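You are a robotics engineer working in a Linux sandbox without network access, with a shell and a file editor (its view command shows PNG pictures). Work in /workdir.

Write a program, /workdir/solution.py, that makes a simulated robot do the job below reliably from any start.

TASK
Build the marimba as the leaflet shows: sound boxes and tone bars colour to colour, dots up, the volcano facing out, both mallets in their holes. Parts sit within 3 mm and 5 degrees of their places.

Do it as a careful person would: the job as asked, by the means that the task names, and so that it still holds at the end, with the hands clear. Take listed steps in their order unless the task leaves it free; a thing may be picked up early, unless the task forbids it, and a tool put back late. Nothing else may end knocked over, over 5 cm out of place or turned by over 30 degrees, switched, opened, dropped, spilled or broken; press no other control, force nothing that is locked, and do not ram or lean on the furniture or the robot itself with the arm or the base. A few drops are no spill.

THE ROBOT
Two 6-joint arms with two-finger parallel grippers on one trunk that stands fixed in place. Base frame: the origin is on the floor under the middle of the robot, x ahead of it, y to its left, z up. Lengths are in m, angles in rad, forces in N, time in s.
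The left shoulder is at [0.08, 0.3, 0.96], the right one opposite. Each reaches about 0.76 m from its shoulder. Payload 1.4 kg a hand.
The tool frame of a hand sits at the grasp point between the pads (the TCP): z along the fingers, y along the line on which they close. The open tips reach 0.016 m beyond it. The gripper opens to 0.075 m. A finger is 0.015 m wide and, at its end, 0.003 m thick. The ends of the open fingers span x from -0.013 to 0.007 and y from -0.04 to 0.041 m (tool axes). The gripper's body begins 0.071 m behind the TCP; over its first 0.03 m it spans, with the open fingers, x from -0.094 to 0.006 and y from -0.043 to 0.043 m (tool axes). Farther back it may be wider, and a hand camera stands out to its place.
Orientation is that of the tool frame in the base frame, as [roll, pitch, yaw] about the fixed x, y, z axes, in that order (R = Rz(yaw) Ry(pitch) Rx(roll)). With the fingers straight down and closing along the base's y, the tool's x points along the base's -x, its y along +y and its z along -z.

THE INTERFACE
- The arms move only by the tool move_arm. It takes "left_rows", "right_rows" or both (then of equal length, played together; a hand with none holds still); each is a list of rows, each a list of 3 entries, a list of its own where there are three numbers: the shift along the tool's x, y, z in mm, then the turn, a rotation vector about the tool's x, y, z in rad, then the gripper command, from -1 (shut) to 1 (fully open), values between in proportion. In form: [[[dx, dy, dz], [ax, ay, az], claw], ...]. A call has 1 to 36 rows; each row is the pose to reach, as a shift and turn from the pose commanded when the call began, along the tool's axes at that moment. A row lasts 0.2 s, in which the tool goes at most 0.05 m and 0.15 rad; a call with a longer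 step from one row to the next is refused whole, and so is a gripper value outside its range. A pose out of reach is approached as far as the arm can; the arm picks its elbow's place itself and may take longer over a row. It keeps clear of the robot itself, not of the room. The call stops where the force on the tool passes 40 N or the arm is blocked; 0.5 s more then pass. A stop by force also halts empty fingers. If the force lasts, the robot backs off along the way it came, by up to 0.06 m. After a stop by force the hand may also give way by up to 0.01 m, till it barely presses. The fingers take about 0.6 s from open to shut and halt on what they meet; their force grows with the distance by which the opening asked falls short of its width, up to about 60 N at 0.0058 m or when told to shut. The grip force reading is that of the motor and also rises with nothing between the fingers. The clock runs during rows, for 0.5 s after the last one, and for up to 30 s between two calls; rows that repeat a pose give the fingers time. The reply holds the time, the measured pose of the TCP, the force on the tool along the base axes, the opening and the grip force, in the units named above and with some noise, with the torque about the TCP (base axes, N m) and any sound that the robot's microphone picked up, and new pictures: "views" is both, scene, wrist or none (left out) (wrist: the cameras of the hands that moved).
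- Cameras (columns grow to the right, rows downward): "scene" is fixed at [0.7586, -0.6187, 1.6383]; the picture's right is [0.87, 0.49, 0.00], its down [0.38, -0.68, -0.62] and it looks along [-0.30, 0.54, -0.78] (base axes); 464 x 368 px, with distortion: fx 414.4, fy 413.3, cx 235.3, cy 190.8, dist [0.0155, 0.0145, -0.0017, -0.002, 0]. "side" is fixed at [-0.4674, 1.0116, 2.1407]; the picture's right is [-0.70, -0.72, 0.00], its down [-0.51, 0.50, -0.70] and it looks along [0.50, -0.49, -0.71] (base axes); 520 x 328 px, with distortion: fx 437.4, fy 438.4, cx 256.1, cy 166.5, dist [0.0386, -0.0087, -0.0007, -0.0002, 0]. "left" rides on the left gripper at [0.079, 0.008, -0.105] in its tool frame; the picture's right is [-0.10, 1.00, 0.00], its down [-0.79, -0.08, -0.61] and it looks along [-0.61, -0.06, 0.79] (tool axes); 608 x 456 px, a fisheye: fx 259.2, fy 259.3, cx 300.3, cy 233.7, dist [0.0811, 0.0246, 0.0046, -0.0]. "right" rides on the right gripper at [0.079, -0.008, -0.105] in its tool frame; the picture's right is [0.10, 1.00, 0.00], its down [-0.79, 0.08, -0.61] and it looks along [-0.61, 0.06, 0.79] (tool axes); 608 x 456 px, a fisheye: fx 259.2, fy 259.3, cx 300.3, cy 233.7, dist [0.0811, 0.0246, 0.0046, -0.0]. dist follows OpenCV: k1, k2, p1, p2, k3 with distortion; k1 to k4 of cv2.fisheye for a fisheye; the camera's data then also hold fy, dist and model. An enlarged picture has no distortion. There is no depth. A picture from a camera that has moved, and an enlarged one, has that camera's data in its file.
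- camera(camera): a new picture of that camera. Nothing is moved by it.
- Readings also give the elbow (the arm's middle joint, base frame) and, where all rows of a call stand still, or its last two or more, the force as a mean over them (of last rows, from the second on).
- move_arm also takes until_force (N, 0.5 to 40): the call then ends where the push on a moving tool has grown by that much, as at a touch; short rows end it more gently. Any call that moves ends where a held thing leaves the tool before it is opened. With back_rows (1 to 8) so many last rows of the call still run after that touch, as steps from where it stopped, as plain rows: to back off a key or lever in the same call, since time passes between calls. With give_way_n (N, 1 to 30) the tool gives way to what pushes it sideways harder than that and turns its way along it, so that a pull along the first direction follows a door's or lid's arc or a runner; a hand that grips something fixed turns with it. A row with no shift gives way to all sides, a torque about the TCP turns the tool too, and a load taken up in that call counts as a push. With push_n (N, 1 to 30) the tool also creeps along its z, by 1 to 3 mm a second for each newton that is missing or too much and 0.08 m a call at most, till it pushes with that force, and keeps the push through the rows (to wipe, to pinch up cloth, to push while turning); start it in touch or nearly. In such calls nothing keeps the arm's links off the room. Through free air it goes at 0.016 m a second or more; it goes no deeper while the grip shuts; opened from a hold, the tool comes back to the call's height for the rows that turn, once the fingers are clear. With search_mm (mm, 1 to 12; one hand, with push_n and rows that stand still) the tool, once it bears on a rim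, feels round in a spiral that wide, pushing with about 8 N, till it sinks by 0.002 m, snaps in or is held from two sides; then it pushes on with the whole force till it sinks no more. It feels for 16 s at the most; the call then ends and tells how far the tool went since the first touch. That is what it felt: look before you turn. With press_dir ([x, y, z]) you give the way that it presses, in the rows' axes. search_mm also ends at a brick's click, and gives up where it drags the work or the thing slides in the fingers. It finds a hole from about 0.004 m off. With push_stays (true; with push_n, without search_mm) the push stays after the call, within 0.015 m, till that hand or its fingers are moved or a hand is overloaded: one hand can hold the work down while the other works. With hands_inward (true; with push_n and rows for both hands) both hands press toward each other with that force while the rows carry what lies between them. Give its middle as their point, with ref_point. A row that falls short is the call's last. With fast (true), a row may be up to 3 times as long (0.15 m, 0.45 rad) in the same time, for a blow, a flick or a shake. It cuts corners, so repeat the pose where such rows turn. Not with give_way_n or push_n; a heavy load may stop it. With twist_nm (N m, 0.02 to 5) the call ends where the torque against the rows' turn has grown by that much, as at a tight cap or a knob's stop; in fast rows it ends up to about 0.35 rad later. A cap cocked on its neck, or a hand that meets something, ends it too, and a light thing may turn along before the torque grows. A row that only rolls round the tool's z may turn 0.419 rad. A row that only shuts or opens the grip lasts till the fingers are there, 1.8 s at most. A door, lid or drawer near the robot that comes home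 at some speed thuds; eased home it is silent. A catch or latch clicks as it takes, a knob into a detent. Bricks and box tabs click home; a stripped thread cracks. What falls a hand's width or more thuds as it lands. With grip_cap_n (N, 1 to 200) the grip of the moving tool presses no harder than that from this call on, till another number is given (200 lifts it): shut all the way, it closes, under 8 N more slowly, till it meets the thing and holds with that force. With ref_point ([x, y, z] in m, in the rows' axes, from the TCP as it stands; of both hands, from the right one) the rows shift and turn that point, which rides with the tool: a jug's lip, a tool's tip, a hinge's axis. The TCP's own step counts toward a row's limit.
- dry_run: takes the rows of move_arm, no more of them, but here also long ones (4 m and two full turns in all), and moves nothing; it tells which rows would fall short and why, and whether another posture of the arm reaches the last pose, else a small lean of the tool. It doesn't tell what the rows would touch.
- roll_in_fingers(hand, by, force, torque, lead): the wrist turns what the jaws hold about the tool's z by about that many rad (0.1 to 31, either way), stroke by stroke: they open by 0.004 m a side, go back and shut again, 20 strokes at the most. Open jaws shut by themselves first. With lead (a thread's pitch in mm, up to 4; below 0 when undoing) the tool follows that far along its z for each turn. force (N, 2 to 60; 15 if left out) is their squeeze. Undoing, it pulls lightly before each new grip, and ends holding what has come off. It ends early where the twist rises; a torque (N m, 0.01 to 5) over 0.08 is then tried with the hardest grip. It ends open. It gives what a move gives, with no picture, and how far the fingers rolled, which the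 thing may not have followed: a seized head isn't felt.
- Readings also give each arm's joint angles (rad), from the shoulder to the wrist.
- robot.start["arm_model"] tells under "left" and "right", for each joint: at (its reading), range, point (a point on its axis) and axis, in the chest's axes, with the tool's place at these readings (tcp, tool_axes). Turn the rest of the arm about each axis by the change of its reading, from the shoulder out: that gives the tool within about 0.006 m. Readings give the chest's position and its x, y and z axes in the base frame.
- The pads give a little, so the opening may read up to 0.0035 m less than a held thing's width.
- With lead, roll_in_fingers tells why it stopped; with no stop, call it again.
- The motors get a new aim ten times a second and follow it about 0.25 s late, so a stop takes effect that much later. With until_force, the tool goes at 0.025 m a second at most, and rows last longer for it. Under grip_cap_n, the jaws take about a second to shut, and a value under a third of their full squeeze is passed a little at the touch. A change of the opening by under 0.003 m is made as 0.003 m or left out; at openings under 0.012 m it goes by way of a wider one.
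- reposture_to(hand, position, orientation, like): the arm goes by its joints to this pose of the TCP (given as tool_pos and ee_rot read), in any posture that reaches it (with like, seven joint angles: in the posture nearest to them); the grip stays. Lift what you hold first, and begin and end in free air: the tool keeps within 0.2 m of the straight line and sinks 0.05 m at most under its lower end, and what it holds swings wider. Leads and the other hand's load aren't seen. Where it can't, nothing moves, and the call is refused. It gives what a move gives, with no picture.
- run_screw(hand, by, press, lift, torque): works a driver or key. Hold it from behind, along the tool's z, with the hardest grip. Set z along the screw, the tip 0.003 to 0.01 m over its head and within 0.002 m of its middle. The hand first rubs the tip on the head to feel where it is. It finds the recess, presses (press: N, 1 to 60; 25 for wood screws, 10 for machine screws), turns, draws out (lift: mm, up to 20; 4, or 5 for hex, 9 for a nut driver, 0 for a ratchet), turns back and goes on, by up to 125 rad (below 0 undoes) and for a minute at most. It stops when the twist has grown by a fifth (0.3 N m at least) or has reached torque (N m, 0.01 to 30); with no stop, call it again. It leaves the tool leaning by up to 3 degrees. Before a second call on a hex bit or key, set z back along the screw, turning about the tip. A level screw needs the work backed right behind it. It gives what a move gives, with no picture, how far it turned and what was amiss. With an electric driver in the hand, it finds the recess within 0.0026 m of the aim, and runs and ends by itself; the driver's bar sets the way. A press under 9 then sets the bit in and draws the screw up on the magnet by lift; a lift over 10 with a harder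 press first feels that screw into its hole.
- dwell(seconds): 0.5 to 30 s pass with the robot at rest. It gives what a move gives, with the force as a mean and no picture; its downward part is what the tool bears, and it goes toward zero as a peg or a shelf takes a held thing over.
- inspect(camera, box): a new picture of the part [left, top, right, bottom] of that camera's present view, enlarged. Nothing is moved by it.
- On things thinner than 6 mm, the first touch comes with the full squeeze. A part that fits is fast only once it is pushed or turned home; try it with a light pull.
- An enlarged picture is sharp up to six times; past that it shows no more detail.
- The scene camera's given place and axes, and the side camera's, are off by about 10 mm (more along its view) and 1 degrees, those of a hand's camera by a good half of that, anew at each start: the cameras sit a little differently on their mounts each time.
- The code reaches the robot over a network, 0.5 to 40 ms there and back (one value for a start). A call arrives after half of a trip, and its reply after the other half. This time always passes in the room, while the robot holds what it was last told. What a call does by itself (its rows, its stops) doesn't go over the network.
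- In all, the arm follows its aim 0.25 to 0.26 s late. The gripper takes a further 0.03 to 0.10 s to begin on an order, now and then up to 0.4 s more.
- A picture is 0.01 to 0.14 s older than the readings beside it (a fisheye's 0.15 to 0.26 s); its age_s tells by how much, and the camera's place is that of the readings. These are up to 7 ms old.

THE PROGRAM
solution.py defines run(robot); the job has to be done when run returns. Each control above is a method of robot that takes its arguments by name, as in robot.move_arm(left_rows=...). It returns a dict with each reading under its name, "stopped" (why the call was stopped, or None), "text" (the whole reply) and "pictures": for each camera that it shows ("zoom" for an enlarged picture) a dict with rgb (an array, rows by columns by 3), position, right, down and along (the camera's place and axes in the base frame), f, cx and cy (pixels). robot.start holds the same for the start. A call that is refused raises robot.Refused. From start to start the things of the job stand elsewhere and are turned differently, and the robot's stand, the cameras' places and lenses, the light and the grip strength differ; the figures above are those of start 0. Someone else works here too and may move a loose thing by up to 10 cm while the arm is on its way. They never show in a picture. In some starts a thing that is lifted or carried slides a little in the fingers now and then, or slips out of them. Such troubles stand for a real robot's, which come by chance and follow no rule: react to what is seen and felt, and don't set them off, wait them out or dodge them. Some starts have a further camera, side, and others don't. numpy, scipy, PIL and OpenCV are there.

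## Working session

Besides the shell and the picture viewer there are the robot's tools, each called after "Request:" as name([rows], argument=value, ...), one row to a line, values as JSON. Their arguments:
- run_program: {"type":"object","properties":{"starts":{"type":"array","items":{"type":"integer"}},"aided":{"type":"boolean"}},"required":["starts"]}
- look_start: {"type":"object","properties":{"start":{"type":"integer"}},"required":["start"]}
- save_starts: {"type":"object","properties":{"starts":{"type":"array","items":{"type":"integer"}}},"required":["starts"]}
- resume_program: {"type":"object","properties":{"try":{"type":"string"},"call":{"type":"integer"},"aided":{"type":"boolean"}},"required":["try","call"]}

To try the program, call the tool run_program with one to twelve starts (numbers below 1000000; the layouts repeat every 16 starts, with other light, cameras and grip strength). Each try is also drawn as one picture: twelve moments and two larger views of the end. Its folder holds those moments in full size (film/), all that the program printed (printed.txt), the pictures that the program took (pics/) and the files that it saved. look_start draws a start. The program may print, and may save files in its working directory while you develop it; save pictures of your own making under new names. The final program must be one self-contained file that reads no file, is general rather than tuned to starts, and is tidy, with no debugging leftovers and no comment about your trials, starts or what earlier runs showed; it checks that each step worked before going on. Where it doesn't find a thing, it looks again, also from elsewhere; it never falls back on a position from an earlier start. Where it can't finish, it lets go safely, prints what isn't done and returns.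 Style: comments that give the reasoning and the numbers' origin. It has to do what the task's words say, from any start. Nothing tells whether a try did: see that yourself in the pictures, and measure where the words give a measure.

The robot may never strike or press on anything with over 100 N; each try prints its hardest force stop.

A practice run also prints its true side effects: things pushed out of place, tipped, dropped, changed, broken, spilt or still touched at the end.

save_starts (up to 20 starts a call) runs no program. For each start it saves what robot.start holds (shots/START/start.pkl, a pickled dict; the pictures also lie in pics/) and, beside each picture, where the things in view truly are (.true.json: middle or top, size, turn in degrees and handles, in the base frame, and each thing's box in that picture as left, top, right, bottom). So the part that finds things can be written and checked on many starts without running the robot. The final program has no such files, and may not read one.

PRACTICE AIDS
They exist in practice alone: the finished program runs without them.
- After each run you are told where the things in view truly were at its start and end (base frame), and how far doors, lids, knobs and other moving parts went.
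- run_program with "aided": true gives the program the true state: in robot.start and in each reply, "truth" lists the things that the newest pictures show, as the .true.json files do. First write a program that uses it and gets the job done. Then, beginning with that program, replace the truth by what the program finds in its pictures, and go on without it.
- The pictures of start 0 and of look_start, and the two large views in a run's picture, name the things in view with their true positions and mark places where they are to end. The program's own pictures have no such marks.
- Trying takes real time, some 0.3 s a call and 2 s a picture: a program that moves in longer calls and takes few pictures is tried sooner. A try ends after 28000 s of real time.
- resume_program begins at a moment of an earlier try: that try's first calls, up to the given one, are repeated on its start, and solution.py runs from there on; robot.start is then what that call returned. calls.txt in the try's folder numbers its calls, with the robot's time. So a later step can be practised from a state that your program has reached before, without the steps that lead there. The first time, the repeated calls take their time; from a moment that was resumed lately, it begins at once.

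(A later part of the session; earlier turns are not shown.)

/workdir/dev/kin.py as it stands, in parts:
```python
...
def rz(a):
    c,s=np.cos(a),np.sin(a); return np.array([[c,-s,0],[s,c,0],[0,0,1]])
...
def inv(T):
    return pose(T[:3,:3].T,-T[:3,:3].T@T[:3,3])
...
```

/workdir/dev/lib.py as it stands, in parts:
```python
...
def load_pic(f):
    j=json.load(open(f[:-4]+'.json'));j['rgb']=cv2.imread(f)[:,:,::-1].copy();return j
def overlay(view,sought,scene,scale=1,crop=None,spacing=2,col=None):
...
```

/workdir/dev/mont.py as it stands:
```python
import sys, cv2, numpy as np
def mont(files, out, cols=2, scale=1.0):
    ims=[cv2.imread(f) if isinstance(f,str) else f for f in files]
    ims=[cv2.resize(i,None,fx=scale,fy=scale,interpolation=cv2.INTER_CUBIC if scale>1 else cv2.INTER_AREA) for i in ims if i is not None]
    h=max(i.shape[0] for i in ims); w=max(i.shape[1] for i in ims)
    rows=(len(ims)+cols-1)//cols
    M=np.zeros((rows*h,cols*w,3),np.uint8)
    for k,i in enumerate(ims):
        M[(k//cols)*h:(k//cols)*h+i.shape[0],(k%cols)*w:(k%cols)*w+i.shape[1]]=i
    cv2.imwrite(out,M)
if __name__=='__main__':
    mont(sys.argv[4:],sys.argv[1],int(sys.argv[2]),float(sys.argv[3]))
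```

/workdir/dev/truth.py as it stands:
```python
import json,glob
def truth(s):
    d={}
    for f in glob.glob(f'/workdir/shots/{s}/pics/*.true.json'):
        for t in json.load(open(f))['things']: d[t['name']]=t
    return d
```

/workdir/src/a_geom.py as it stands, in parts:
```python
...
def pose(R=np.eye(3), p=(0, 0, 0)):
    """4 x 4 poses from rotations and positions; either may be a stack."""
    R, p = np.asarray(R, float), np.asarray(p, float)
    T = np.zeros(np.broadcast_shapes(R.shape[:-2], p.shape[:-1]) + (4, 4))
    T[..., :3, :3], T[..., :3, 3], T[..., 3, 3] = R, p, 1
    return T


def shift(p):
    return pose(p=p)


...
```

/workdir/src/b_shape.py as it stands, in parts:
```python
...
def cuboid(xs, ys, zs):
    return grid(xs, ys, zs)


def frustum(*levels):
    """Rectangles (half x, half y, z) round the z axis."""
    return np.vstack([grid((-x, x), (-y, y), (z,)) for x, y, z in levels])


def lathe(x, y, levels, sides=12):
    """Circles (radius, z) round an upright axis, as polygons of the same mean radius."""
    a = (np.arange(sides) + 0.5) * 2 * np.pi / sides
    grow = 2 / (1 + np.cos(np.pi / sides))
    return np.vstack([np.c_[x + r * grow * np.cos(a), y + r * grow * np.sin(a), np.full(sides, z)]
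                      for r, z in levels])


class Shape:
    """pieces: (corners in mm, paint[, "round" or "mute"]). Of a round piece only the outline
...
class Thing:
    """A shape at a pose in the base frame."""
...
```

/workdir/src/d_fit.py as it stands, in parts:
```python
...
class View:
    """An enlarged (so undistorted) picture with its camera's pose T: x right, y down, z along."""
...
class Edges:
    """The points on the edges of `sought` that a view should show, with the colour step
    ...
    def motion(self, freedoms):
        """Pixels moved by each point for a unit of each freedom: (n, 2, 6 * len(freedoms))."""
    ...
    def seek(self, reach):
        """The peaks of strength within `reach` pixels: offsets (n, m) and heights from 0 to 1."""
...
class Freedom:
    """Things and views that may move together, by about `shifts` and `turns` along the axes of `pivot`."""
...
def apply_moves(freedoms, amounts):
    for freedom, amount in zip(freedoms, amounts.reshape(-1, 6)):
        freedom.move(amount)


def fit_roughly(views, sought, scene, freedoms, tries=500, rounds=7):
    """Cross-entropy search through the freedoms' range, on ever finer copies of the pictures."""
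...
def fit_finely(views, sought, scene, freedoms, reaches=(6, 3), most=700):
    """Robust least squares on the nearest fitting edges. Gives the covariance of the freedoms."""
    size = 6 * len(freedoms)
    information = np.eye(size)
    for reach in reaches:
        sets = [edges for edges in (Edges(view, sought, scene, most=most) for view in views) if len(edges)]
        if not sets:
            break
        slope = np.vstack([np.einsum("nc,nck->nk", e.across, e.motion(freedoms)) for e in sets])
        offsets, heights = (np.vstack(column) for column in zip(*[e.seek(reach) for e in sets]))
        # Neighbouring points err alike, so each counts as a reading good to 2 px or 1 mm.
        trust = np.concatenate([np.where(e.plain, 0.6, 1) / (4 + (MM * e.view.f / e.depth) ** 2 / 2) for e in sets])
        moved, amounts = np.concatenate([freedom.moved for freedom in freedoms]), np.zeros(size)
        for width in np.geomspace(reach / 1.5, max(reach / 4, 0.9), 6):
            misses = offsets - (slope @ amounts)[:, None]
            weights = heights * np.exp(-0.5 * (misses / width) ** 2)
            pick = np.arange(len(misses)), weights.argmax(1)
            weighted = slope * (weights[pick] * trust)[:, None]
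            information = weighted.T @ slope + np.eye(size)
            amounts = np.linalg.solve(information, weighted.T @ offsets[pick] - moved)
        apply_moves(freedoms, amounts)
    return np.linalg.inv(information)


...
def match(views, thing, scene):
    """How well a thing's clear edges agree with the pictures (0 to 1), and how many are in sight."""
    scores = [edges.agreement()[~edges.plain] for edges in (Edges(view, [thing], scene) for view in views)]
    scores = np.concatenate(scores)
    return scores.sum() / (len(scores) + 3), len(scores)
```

View /workdir/v/a.png

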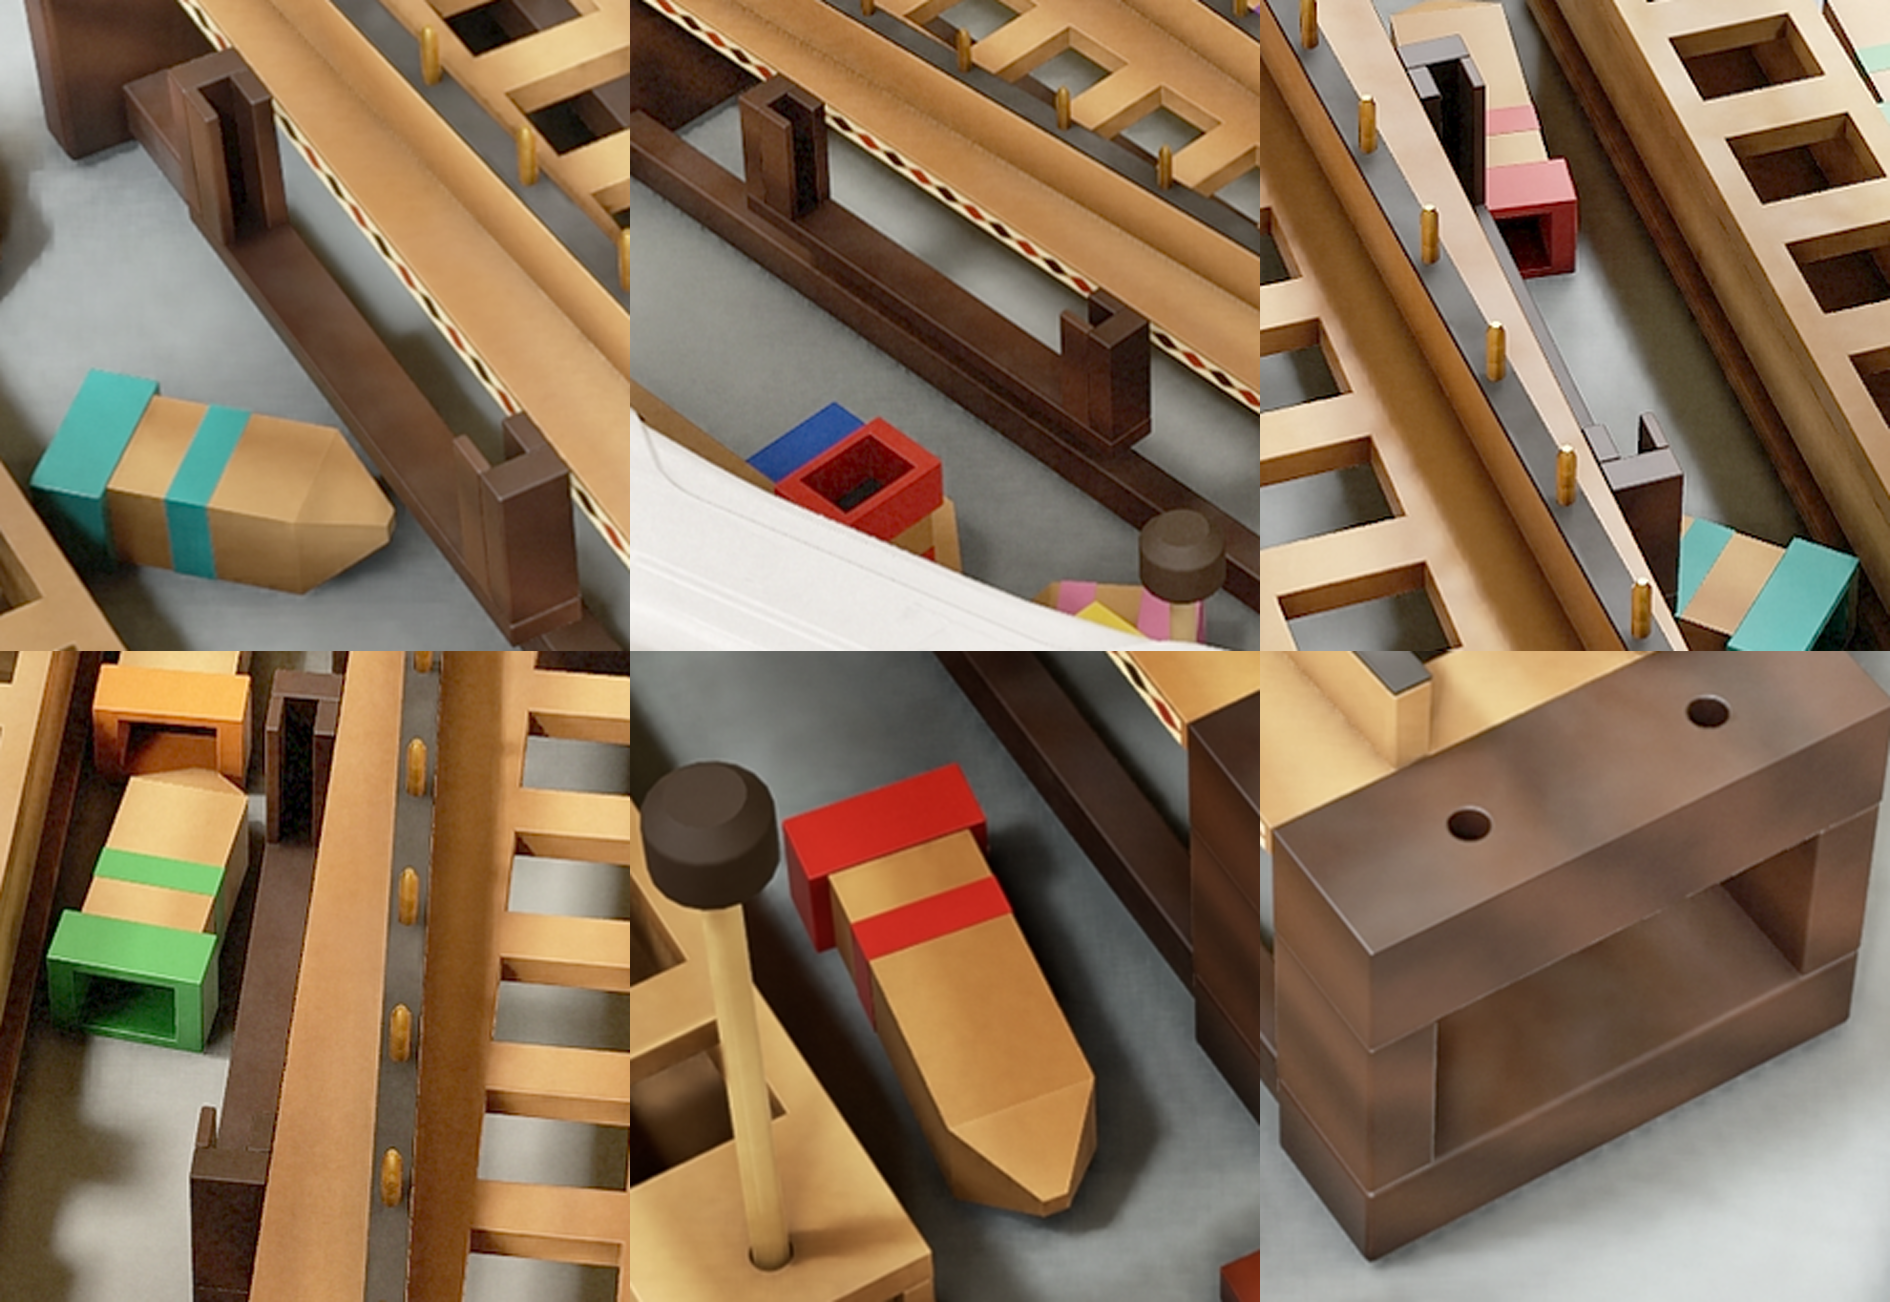

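```bash
cd /workdir; cat > dev/pmodels.py <<'E'
from lib import *
class P(dict):
    __getattr__=dict.__getitem__
p0=P(pitch=46,deck=118,deckt=12,deckw=68,deckw2=68,sx=14.5,sy=19,rail=144,felt=1.5,rw=5,pin=161,pinr=2.5,pintip=1.2,pinc=4,node=.276,
 w0=-220,w1=-200,ww=85,wh=145,b0=200,b1=242,bw=70,bh=118,b2=85,b3=28,bp=52,hx=221.5,hy=31,hr=4.8,
 s0=52,s1=68,sz0=14,sz1=30,gx0=72,gx1=83,gx2=91,gy0=-88,gy1=-84,gy2=-73,gy3=-65,gz0=30,gz1=36,gz2=90,gc=0,
 cz=18,bx=13,by=17.5,tap=25,tx=3,ty=4,band0=34,band1=44,ix=9,iy=14,
 barh=13,holer=3.9,dotr=11,barw=15,
 rl=240,rw2=30,rh=49,rbw=36,rbh=6,rsx=15,rsy=19.5,rhx=222,rhr=5,rt=10,
 mr=3.5,mh0=175,mh1=194,mh2=200,mhr=12,mhr2=8,
 pl=80,pt=4,ph=65,pz=8,stl=50,stw=13,sth=28,stb=22,stbh=6)
def frame(p):
    L=[(cuboid((p.w0,p.w1),(-p.ww,p.ww),(0,p.wh)),'dark'),
       (cuboid((p.b0,p.b1),(-p.bw,p.bw),(p.b2,p.bh)),'dark'),(cuboid((p.b0,p.b1),(-p.bw,p.bw),(0,p.b3)),'dark')]
    zs=(p.deck-p.deckt,p.deck);X=(np.arange(8)-3.5)*p.pitch;ends=[p.w1]+[x+d for x in X for d in(-p.sx,p.sx)]+[p.b0]
    for a,b in zip(ends[::2],ends[1::2]): L.append((cuboid((a,b),(-p.sy,p.sy),zs),'wood'))
    node=lambda x:p.node*(190-9*(x/p.pitch+3.5))
    for s in(-1,1):
        L+=[(cuboid((p.b0,p.b1),(s*p.bp,s*p.bw),(p.b3,p.b2)),'dark'),(cuboid((p.w1,p.b0),(s*p.s0,s*p.s1),(p.sz0,p.sz1)),'dark'),
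            (cuboid((p.w1,p.b0),(s*p.sy,s*p.deckw),zs),'wood'),(lathe(p.hx,s*p.hy,[(p.hr,p.bh),(p.hr,p.bh+.1)]),'hole','round')]
        for z,m in(((p.deck,p.rail-p.felt),'wood'),((p.rail-p.felt,p.rail),'felt')):
            L.append((np.array([(x,s*node(x)+d,h) for x in(p.w1,p.b0) for d in(-p.rw,p.rw) for h in z]),m))
        for x in X: L.append((lathe(x,s*node(x),[(p.pinr,p.rail),(p.pinr,p.pin-p.pinc),(p.pintip,p.pin)],8),'brass','round'))
        g=lambda a,b:(p.gc+s*a,p.gc+s*b)
        L+=[(cuboid(g(p.gx1,p.gx2),(p.gy0,p.gy3),(p.gz1,p.gz2)),'dark'),(cuboid(g(p.gx0,p.gx1),(p.gy0,p.gy1),(p.gz1,p.gz2)),'dark'),(cuboid(g(p.gx0,p.gx1),(p.gy2,p.gy3),(p.gz1,p.gz2)),'dark')]
    L.append((cuboid((p.gc-p.gx2,p.gc+p.gx2),(p.gy0,p.gy3),(p.gz0,p.gz1)),'dark'))
    return L
def sbox(p,k):
    t=(120-7*k)/2;c=COLOURS[k]
    return [(frustum((15,23,t-p.cz),(15,23,t)),c),(frustum((p.bx,p.by,t-p.cz),(p.bx,p.by,-t+p.tap),(p.tx,p.ty,-t)),'wood'),
      (frustum((p.bx+.1,p.by+.1,t-p.band0),(p.bx+.1,p.by+.1,t-p.band1)),c),(frustum((p.ix,p.iy,t),(p.ix,p.iy,t+.1)),'hole')]
def bar(p,k):
    l=190-9*k
    return [(cuboid((-p.barw,p.barw),(-l/2,l/2),(0,p.barh)),'bar'),(lathe(0,0,[(p.dotr,p.barh),(p.dotr,p.barh+.1)],16),COLOURS[k],'round')]+[(lathe(0,s*p.node*l,[(p.holer,p.barh),(p.holer,p.barh+.1)]),'hole','round') for s in(-1,1)]
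def rack(p):
    X=(np.arange(8)-3.5)*50;ends=[-p.rl]+[x+d for x in X for d in(-p.rsx,p.rsx)]+[p.rl]
    L=[(cuboid((-p.rl,p.rl),(-p.rbw,p.rbw),(0,p.rbh)),'wood'),(cuboid((-p.rl+10,p.rl-10),(-p.rsy,p.rsy),(p.rbh,p.rh-p.rt)),'hole','mute')]
    for a,b in zip(ends[::2],ends[1::2]): L.append((cuboid((a,b),(-p.rsy,p.rsy),(p.rh-p.rt,p.rh)),'wood'))
    for s in(-1,1): L+=[(cuboid((-p.rl,p.rl),(s*p.rsy,s*p.rw2),(p.rbh,p.rh)),'wood'),(lathe(s*p.rhx,0,[(p.rhr,p.rh),(p.rhr,p.rh+.1)]),'hole','round')]
    return L
def mallet(p):
    return [(lathe(0,0,[(p.mr,p.rbh),(p.mr,p.mh0+p.rbh)]),'stick','round'),(lathe(0,0,[(p.mhr2,p.mh0+p.rbh),(p.mhr,p.mh0+p.rbh+p.mh2-p.mh1),(p.mhr,p.mh1+p.rbh),(p.mhr2,p.mh2+p.rbh)]),'head','round')]
def panel(p): return [(cuboid((-p.pl,p.pl),(-p.pt,p.pt),(p.pz,p.pz+p.ph)),'cream')]
def stand(p): return [(cuboid((-p.stl,p.stl),(-p.stb,p.stb),(0,p.stbh)),'wood')]+[(cuboid((-p.stl,p.stl),(s*(p.pt+1),s*p.stw),(p.stbh,p.sth)),'wood') for s in(-1,1)]
def builder(name):
    w=name.split()
    if len(w)==2 and w[1] in('box','bar'): return lambda p:{'box':sbox,'bar':bar}[w[1]](p,COLOURS.index(w[0]))
    return globals()[w[0]]
def flat(x,y,yaw,z=.74): return pose(rz(yaw*DEG),(x,y,z))
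TABLE=Shape([(cuboid((-282,444),(-690,690),(-30,0)),'table','mute')])
def pfit(sets,p,names,iters=4,reach=(6,4,3,3,2,2,2,2)):
    """sets: list of (views,things,scene,freedoms); joint fit of the params `names` and of all poses"""
    for it in range(iters):
        H=np.eye(len(names))*1e-1;g=np.zeros(len(names));back=[];cache={}
        for views,things,scene,fr in sets:
            for t in things:
                if t.name not in cache:
                    b=builder(t.name);base=b(p);sh=Shape(base);dv=[]
                    for n in names:
                        q=P(p);e=1e-3;q[n]+=e;alt=b(q);d=[(np.array(x[0])-np.array(y[0]))/e*MM for x,y in zip(alt,base)]
                        if any(np.abs(x).max()>0 for x in d):
                            off=np.cumsum([0]+[len(x) for x in d]);D=np.vstack(d);k,i,j,s=sh.edge_source.T;k=k.astype(int)
                            dv.append(D[off[k]+i.astype(int)]*(1-s)[:,None]+D[off[k]+j.astype(int)]*s[:,None])
                        else: dv.append(np.zeros((len(sh.edge_points),3)))
                    cache[t.name]=sh,np.stack(dv,2)
                t.shape=cache[t.name][0]
            Js=[];rs=[];ws=[]
            for v in views:
                e=Edges(v,things,scene,spacing=3,most=3000)
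                if not len(e): continue
                J=np.einsum('nc,nck->nk',e.across,e.motion(fr));fl=(e.pixels-v.centre)/v.f;ax=v.T[:3,:3].T
                pull=np.einsum('nc,ncd->nd',e.across,(ax[:2]-fl[:,:,None]*ax[2])*(v.f/e.depth)[:,None,None]);Jp=np.zeros((len(e),len(names)))
                for t in things:
                    m=e.owner==scene.index(t);Jp[m]=np.einsum('nd,ndk->nk',pull[m]@t.T[:3,:3],cache[t.name][1][e.index[m]])
                R=reach[it];o,h=e.seek(R);w=h*np.exp(-.5*(o/(R/1.6))**2);k=np.arange(len(e)),w.argmax(1)
                Js.append(np.c_[Jp,J]);rs.append(o[k]);ws.append(w[k]*np.where(e.plain,.6,1))
            J=np.vstack(Js);r=np.concatenate(rs);w=np.concatenate(ws)/2;n=len(names)
            A=(J*w[:,None]).T@J;b=(J*w[:,None]).T@r;D=A[n:,n:]+np.eye(len(A)-n);b[n:]-=np.concatenate([f.moved for f in fr])
            K=np.linalg.solve(D,np.c_[A[n:,:n],b[n:]]);H+=A[:n,:n]-A[:n,n:]@K[:,:n];g+=b[:n]-A[:n,n:]@K[:,n];back.append((fr,K))
        d=np.linalg.solve(H,g)
        for n,x in zip(names,d): p[n]+=x
        for fr,K in back: apply_moves(fr,K[:,-1]-K[:,:-1]@d)
    sd=np.sqrt(np.diag(np.linalg.inv(H)))
    print(' '.join(f'{n}={p[n]:.{4 if n=="node" else 1}f}'+(f'(±{s:.1f})' if s>.15 else '') for n,s in zip(names,sd)))
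E
cat > dev/m1.py <<'E'
from pmodels import *
p=P(p0);S={}
for s in (9,13,5,8):
    t=truth(s);c=t['marimba frame']['centre'];yaw=t['marimba frame']['yaw']
    F=Thing('frame',Shape(frame(p)),flat(c[0],c[1],yaw)@shift((-.011,.002,0)))
    R=Thing('rack',Shape(rack(p)),flat({9:.325,13:.425,5:.275,8:.275}[s],{9:-.04,13:.01,5:.06,8:.06}[s],-90))
    things=[F,R]
    for k,cn in enumerate(COLOURS[:7]):
        b=t[cn+' dotted tone bar'];things.append(Thing(cn+' bar',Shape(bar(p,k)),flat(*b['centre'][:2],b['yaw'])))
    scene=things+[Thing('table',TABLE,flat(R.T[0,3]+.193,R.T[1,3],0))]
    views=[View(load_pic(f'v/m{s}_{k}.png')) for k in(0,1)];fr=[]
    for v in views:
        f=Freedom([v],v.T,.012,.018);t0=time.time();fit_roughly([v],things,scene,[f]);fit([v],things,scene,[f]);fr.append(f)
        print(s,f.moved,match([v],F,scene),match([v],R,scene),time.time()-t0)
    for x in things: fr.append(Freedom([x],x.T,(.0007,.0007,0),(0,0,.008)) if 'bar' in x.name else Freedom([x],x.T,(.003,.003,0),(0,0,.01)))
    S[s]=(views,things,scene,fr)
pickle.dump((p,S),open('v/S.pkl','wb'))
v,t,sc,_=S[13];cv2.imwrite('v/a.png',overlay(v[1],t,sc,2,crop=t[:1]))
E
cd /workdir; python3 dev/m1.py
```

```text
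9 [-0.22  0.41  1.36  0.75 -1.06 -0.32] (np.float64(0.5685398648725429), 362) (np.float64(0.7718500191374037), 297) 0.22824811935424805
9 [ 0.02 -0.04 -0.85 -0.    0.69 -0.07] (np.float64(0.7213564132116819), 364) (np.float64(0.6412163744400824), 295) 0.24471044540405273
13 [-0.41  0.1   0.54  0.54  0.83 -0.38] (np.float64(0.7108571993643732), 366) (np.float64(0.4578693593044161), 298) 0.2679562568664551
13 [-0.66  0.22  0.25 -0.7  -0.16 -0.26] (np.float64(0.6602812235535859), 351) (np.float64(0.2196025146592847), 314) 0.2109537124633789
5 [ 0.25 -0.28  1.1   0.57  0.13 -0.19] (np.float64(0.371749600688964), 377) (np.float64(0.39057373405313833), 319) 0.2115933895111084
5 [-0.98  0.19  0.66  0.12 -0.11  0.19] (np.float64(0.5261048659978361), 382) (np.float64(0.3454573677795846), 318) 0.1834092140197754
8 [ 0.73 -0.44 -0.65 -0.55 -0.33 -1.33] (np.float64(0.5742846104654983), 476) (np.float64(0.665657654152608), 291) 0.1651313304901123
8 [-0.3   0.01  0.12  0.06  0.67 -0.23] (np.float64(0.5504698622240342), 357) (np.float64(0.3621644747234458), 315) 0.1905660629272461
```

View /workdir/v/a.png

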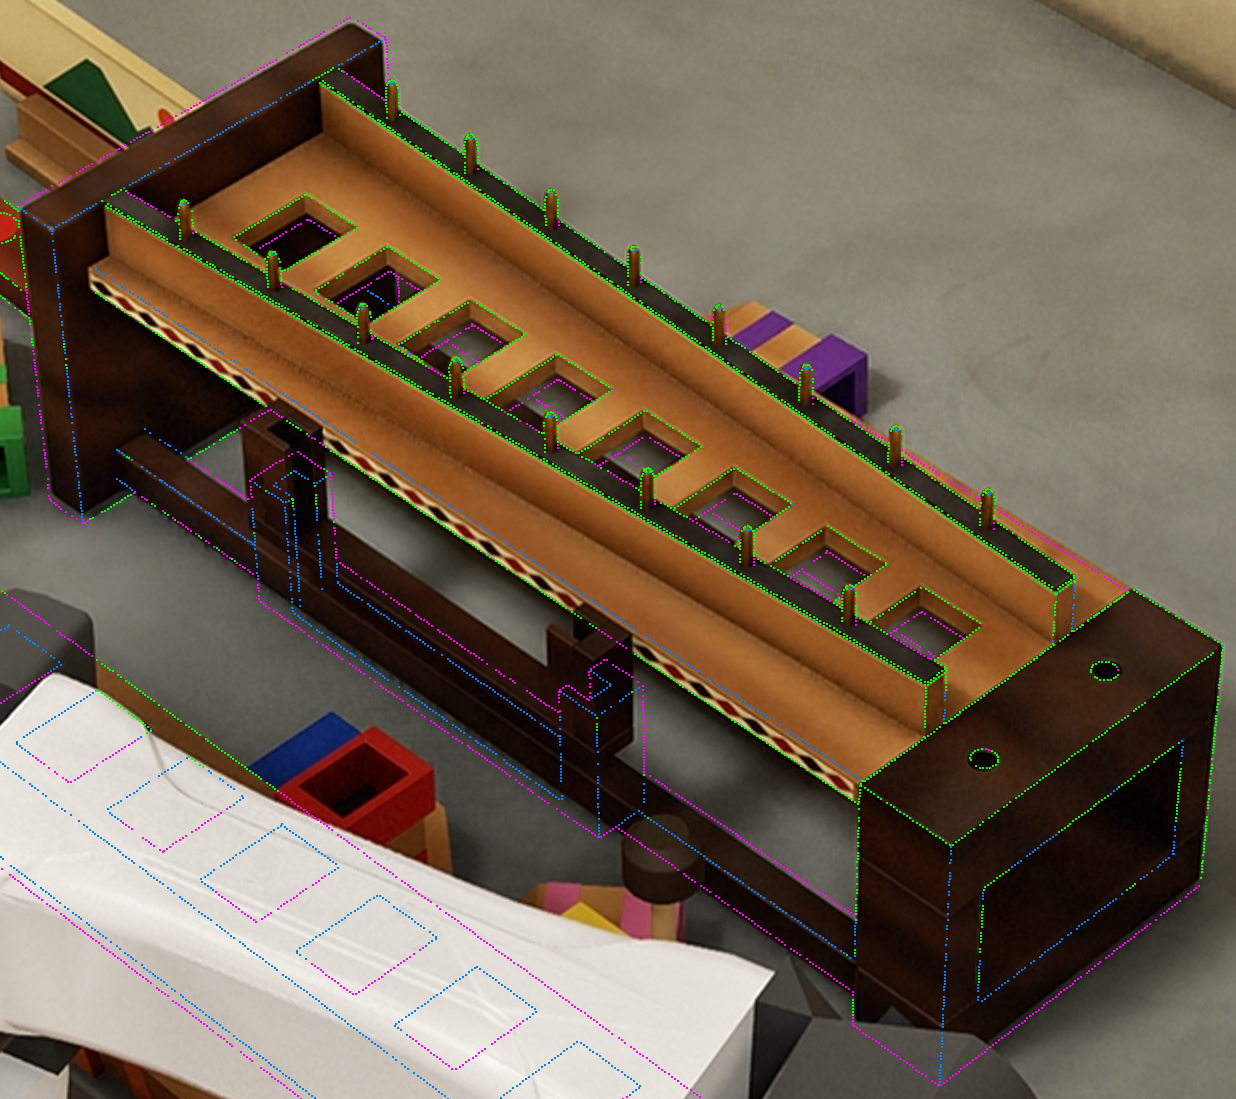

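```bash
cd /workdir && ls -la . src dev v | head -120 && wc -l src/*.py dev/*.py
```

```text
.:
total 48
drwxr-xr-x  9 agent agent 4096 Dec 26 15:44 .
drwxr-xr-x 22 root  root  4096 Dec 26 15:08 ..
drwxr-xr-x  2 agent agent 4096 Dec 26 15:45 dev
drwxr-xr-x  2 agent agent 4096 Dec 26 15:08 pics
drwxr-xr-x 11 agent agent 4096 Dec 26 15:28 runs
drwxr-xr-x 18 agent agent 4096 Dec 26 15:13 shots
-rw-r--r--  1 agent agent 6286 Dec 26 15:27 solution.py
drwxr-xr-x  2 agent agent 4096 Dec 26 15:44 src
drwxr-xr-x  3 agent agent 4096 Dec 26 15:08 start0
drwxr-xr-x  2 agent agent 4096 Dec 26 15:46 v

dev:
total 52
drwxr-xr-x 2 agent agent 4096 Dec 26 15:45 .
drwxr-xr-x 9 agent agent 4096 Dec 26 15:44 ..
-rw-r--r-- 1 agent agent 1835 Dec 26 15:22 kin.py
-rw-r--r-- 1 agent agent 1564 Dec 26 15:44 lib.py
-rw-r--r-- 1 agent agent 1137 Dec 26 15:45 m1.py
-rw-r--r-- 1 agent agent  649 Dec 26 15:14 mont.py
-rw-r--r-- 1 agent agent 6353 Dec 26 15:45 pmodels.py
-rw-r--r-- 1 agent agent 1462 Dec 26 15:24 stitch.py
-rw-r--r-- 1 agent agent 2088 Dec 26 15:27 survey_base.py
-rw-r--r-- 1 agent agent 4194 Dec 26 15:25 tri.py
-rw-r--r-- 1 agent agent  179 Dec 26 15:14 truth.py

src:
total 32
drwxr-xr-x 2 agent agent  4096 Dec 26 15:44 .
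drwxr-xr-x 9 agent agent  4096 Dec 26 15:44 ..
-rw-r--r-- 1 agent agent  2482 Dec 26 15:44 a_geom.py
-rw-r--r-- 1 agent agent  7185 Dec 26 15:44 b_shape.py
-rw-r--r-- 1 agent agent 12168 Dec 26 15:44 d_fit.py

v:
total 850684
drwxr-xr-x 2 agent agent      4096 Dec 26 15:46 .
drwxr-xr-x 9 agent agent      4096 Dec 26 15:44 ..
-rw-r--r-- 1 agent agent 847474262 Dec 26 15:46 S.pkl
-rw-r--r-- 1 agent agent   1577169 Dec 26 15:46 a.png
-rw-r--r-- 1 agent agent   3222941 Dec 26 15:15 b.png
-rw-r--r-- 1 agent agent       235 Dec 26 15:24 m13_0.json
-rw-r--r-- 1 agent agent   3126251 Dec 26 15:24 m13_0.png
-rw-r--r-- 1 agent agent       225 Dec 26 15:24 m13_1.json
-rw-r--r-- 1 agent agent   1408635 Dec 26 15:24 m13_1.png
-rw-r--r-- 1 agent agent       226 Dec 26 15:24 m5_0.json
-rw-r--r-- 1 agent agent   3293133 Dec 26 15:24 m5_0.png
-rw-r--r-- 1 agent agent       222 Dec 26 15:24 m5_1.json
-rw-r--r-- 1 agent agent   1844711 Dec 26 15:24 m5_1.png
-rw-r--r-- 1 agent agent       229 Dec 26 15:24 m8_0.json
-rw-r--r-- 1 agent agent   1727251 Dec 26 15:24 m8_0.png
-rw-r--r-- 1 agent agent       223 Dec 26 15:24 m8_1.json
-rw-r--r-- 1 agent agent   2543541 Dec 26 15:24 m8_1.png
-rw-r--r-- 1 agent agent       223 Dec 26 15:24 m9_0.json
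-rw-r--r-- 1 agent agent   2106090 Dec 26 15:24 m9_0.png
-rw-r--r-- 1 agent agent       221 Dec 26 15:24 m9_1.json
-rw-r--r-- 1 agent agent   2715000 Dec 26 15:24 m9_1.png
  101 src/a_geom.py
  136 src/b_shape.py
  241 src/d_fit.py
   37 dev/kin.py
   25 dev/lib.py
   18 dev/m1.py
   12 dev/mont.py
   84 dev/pmodels.py
   20 dev/stitch.py
   30 dev/survey_base.py
   59 dev/tri.py
    6 dev/truth.py
  769 total
```

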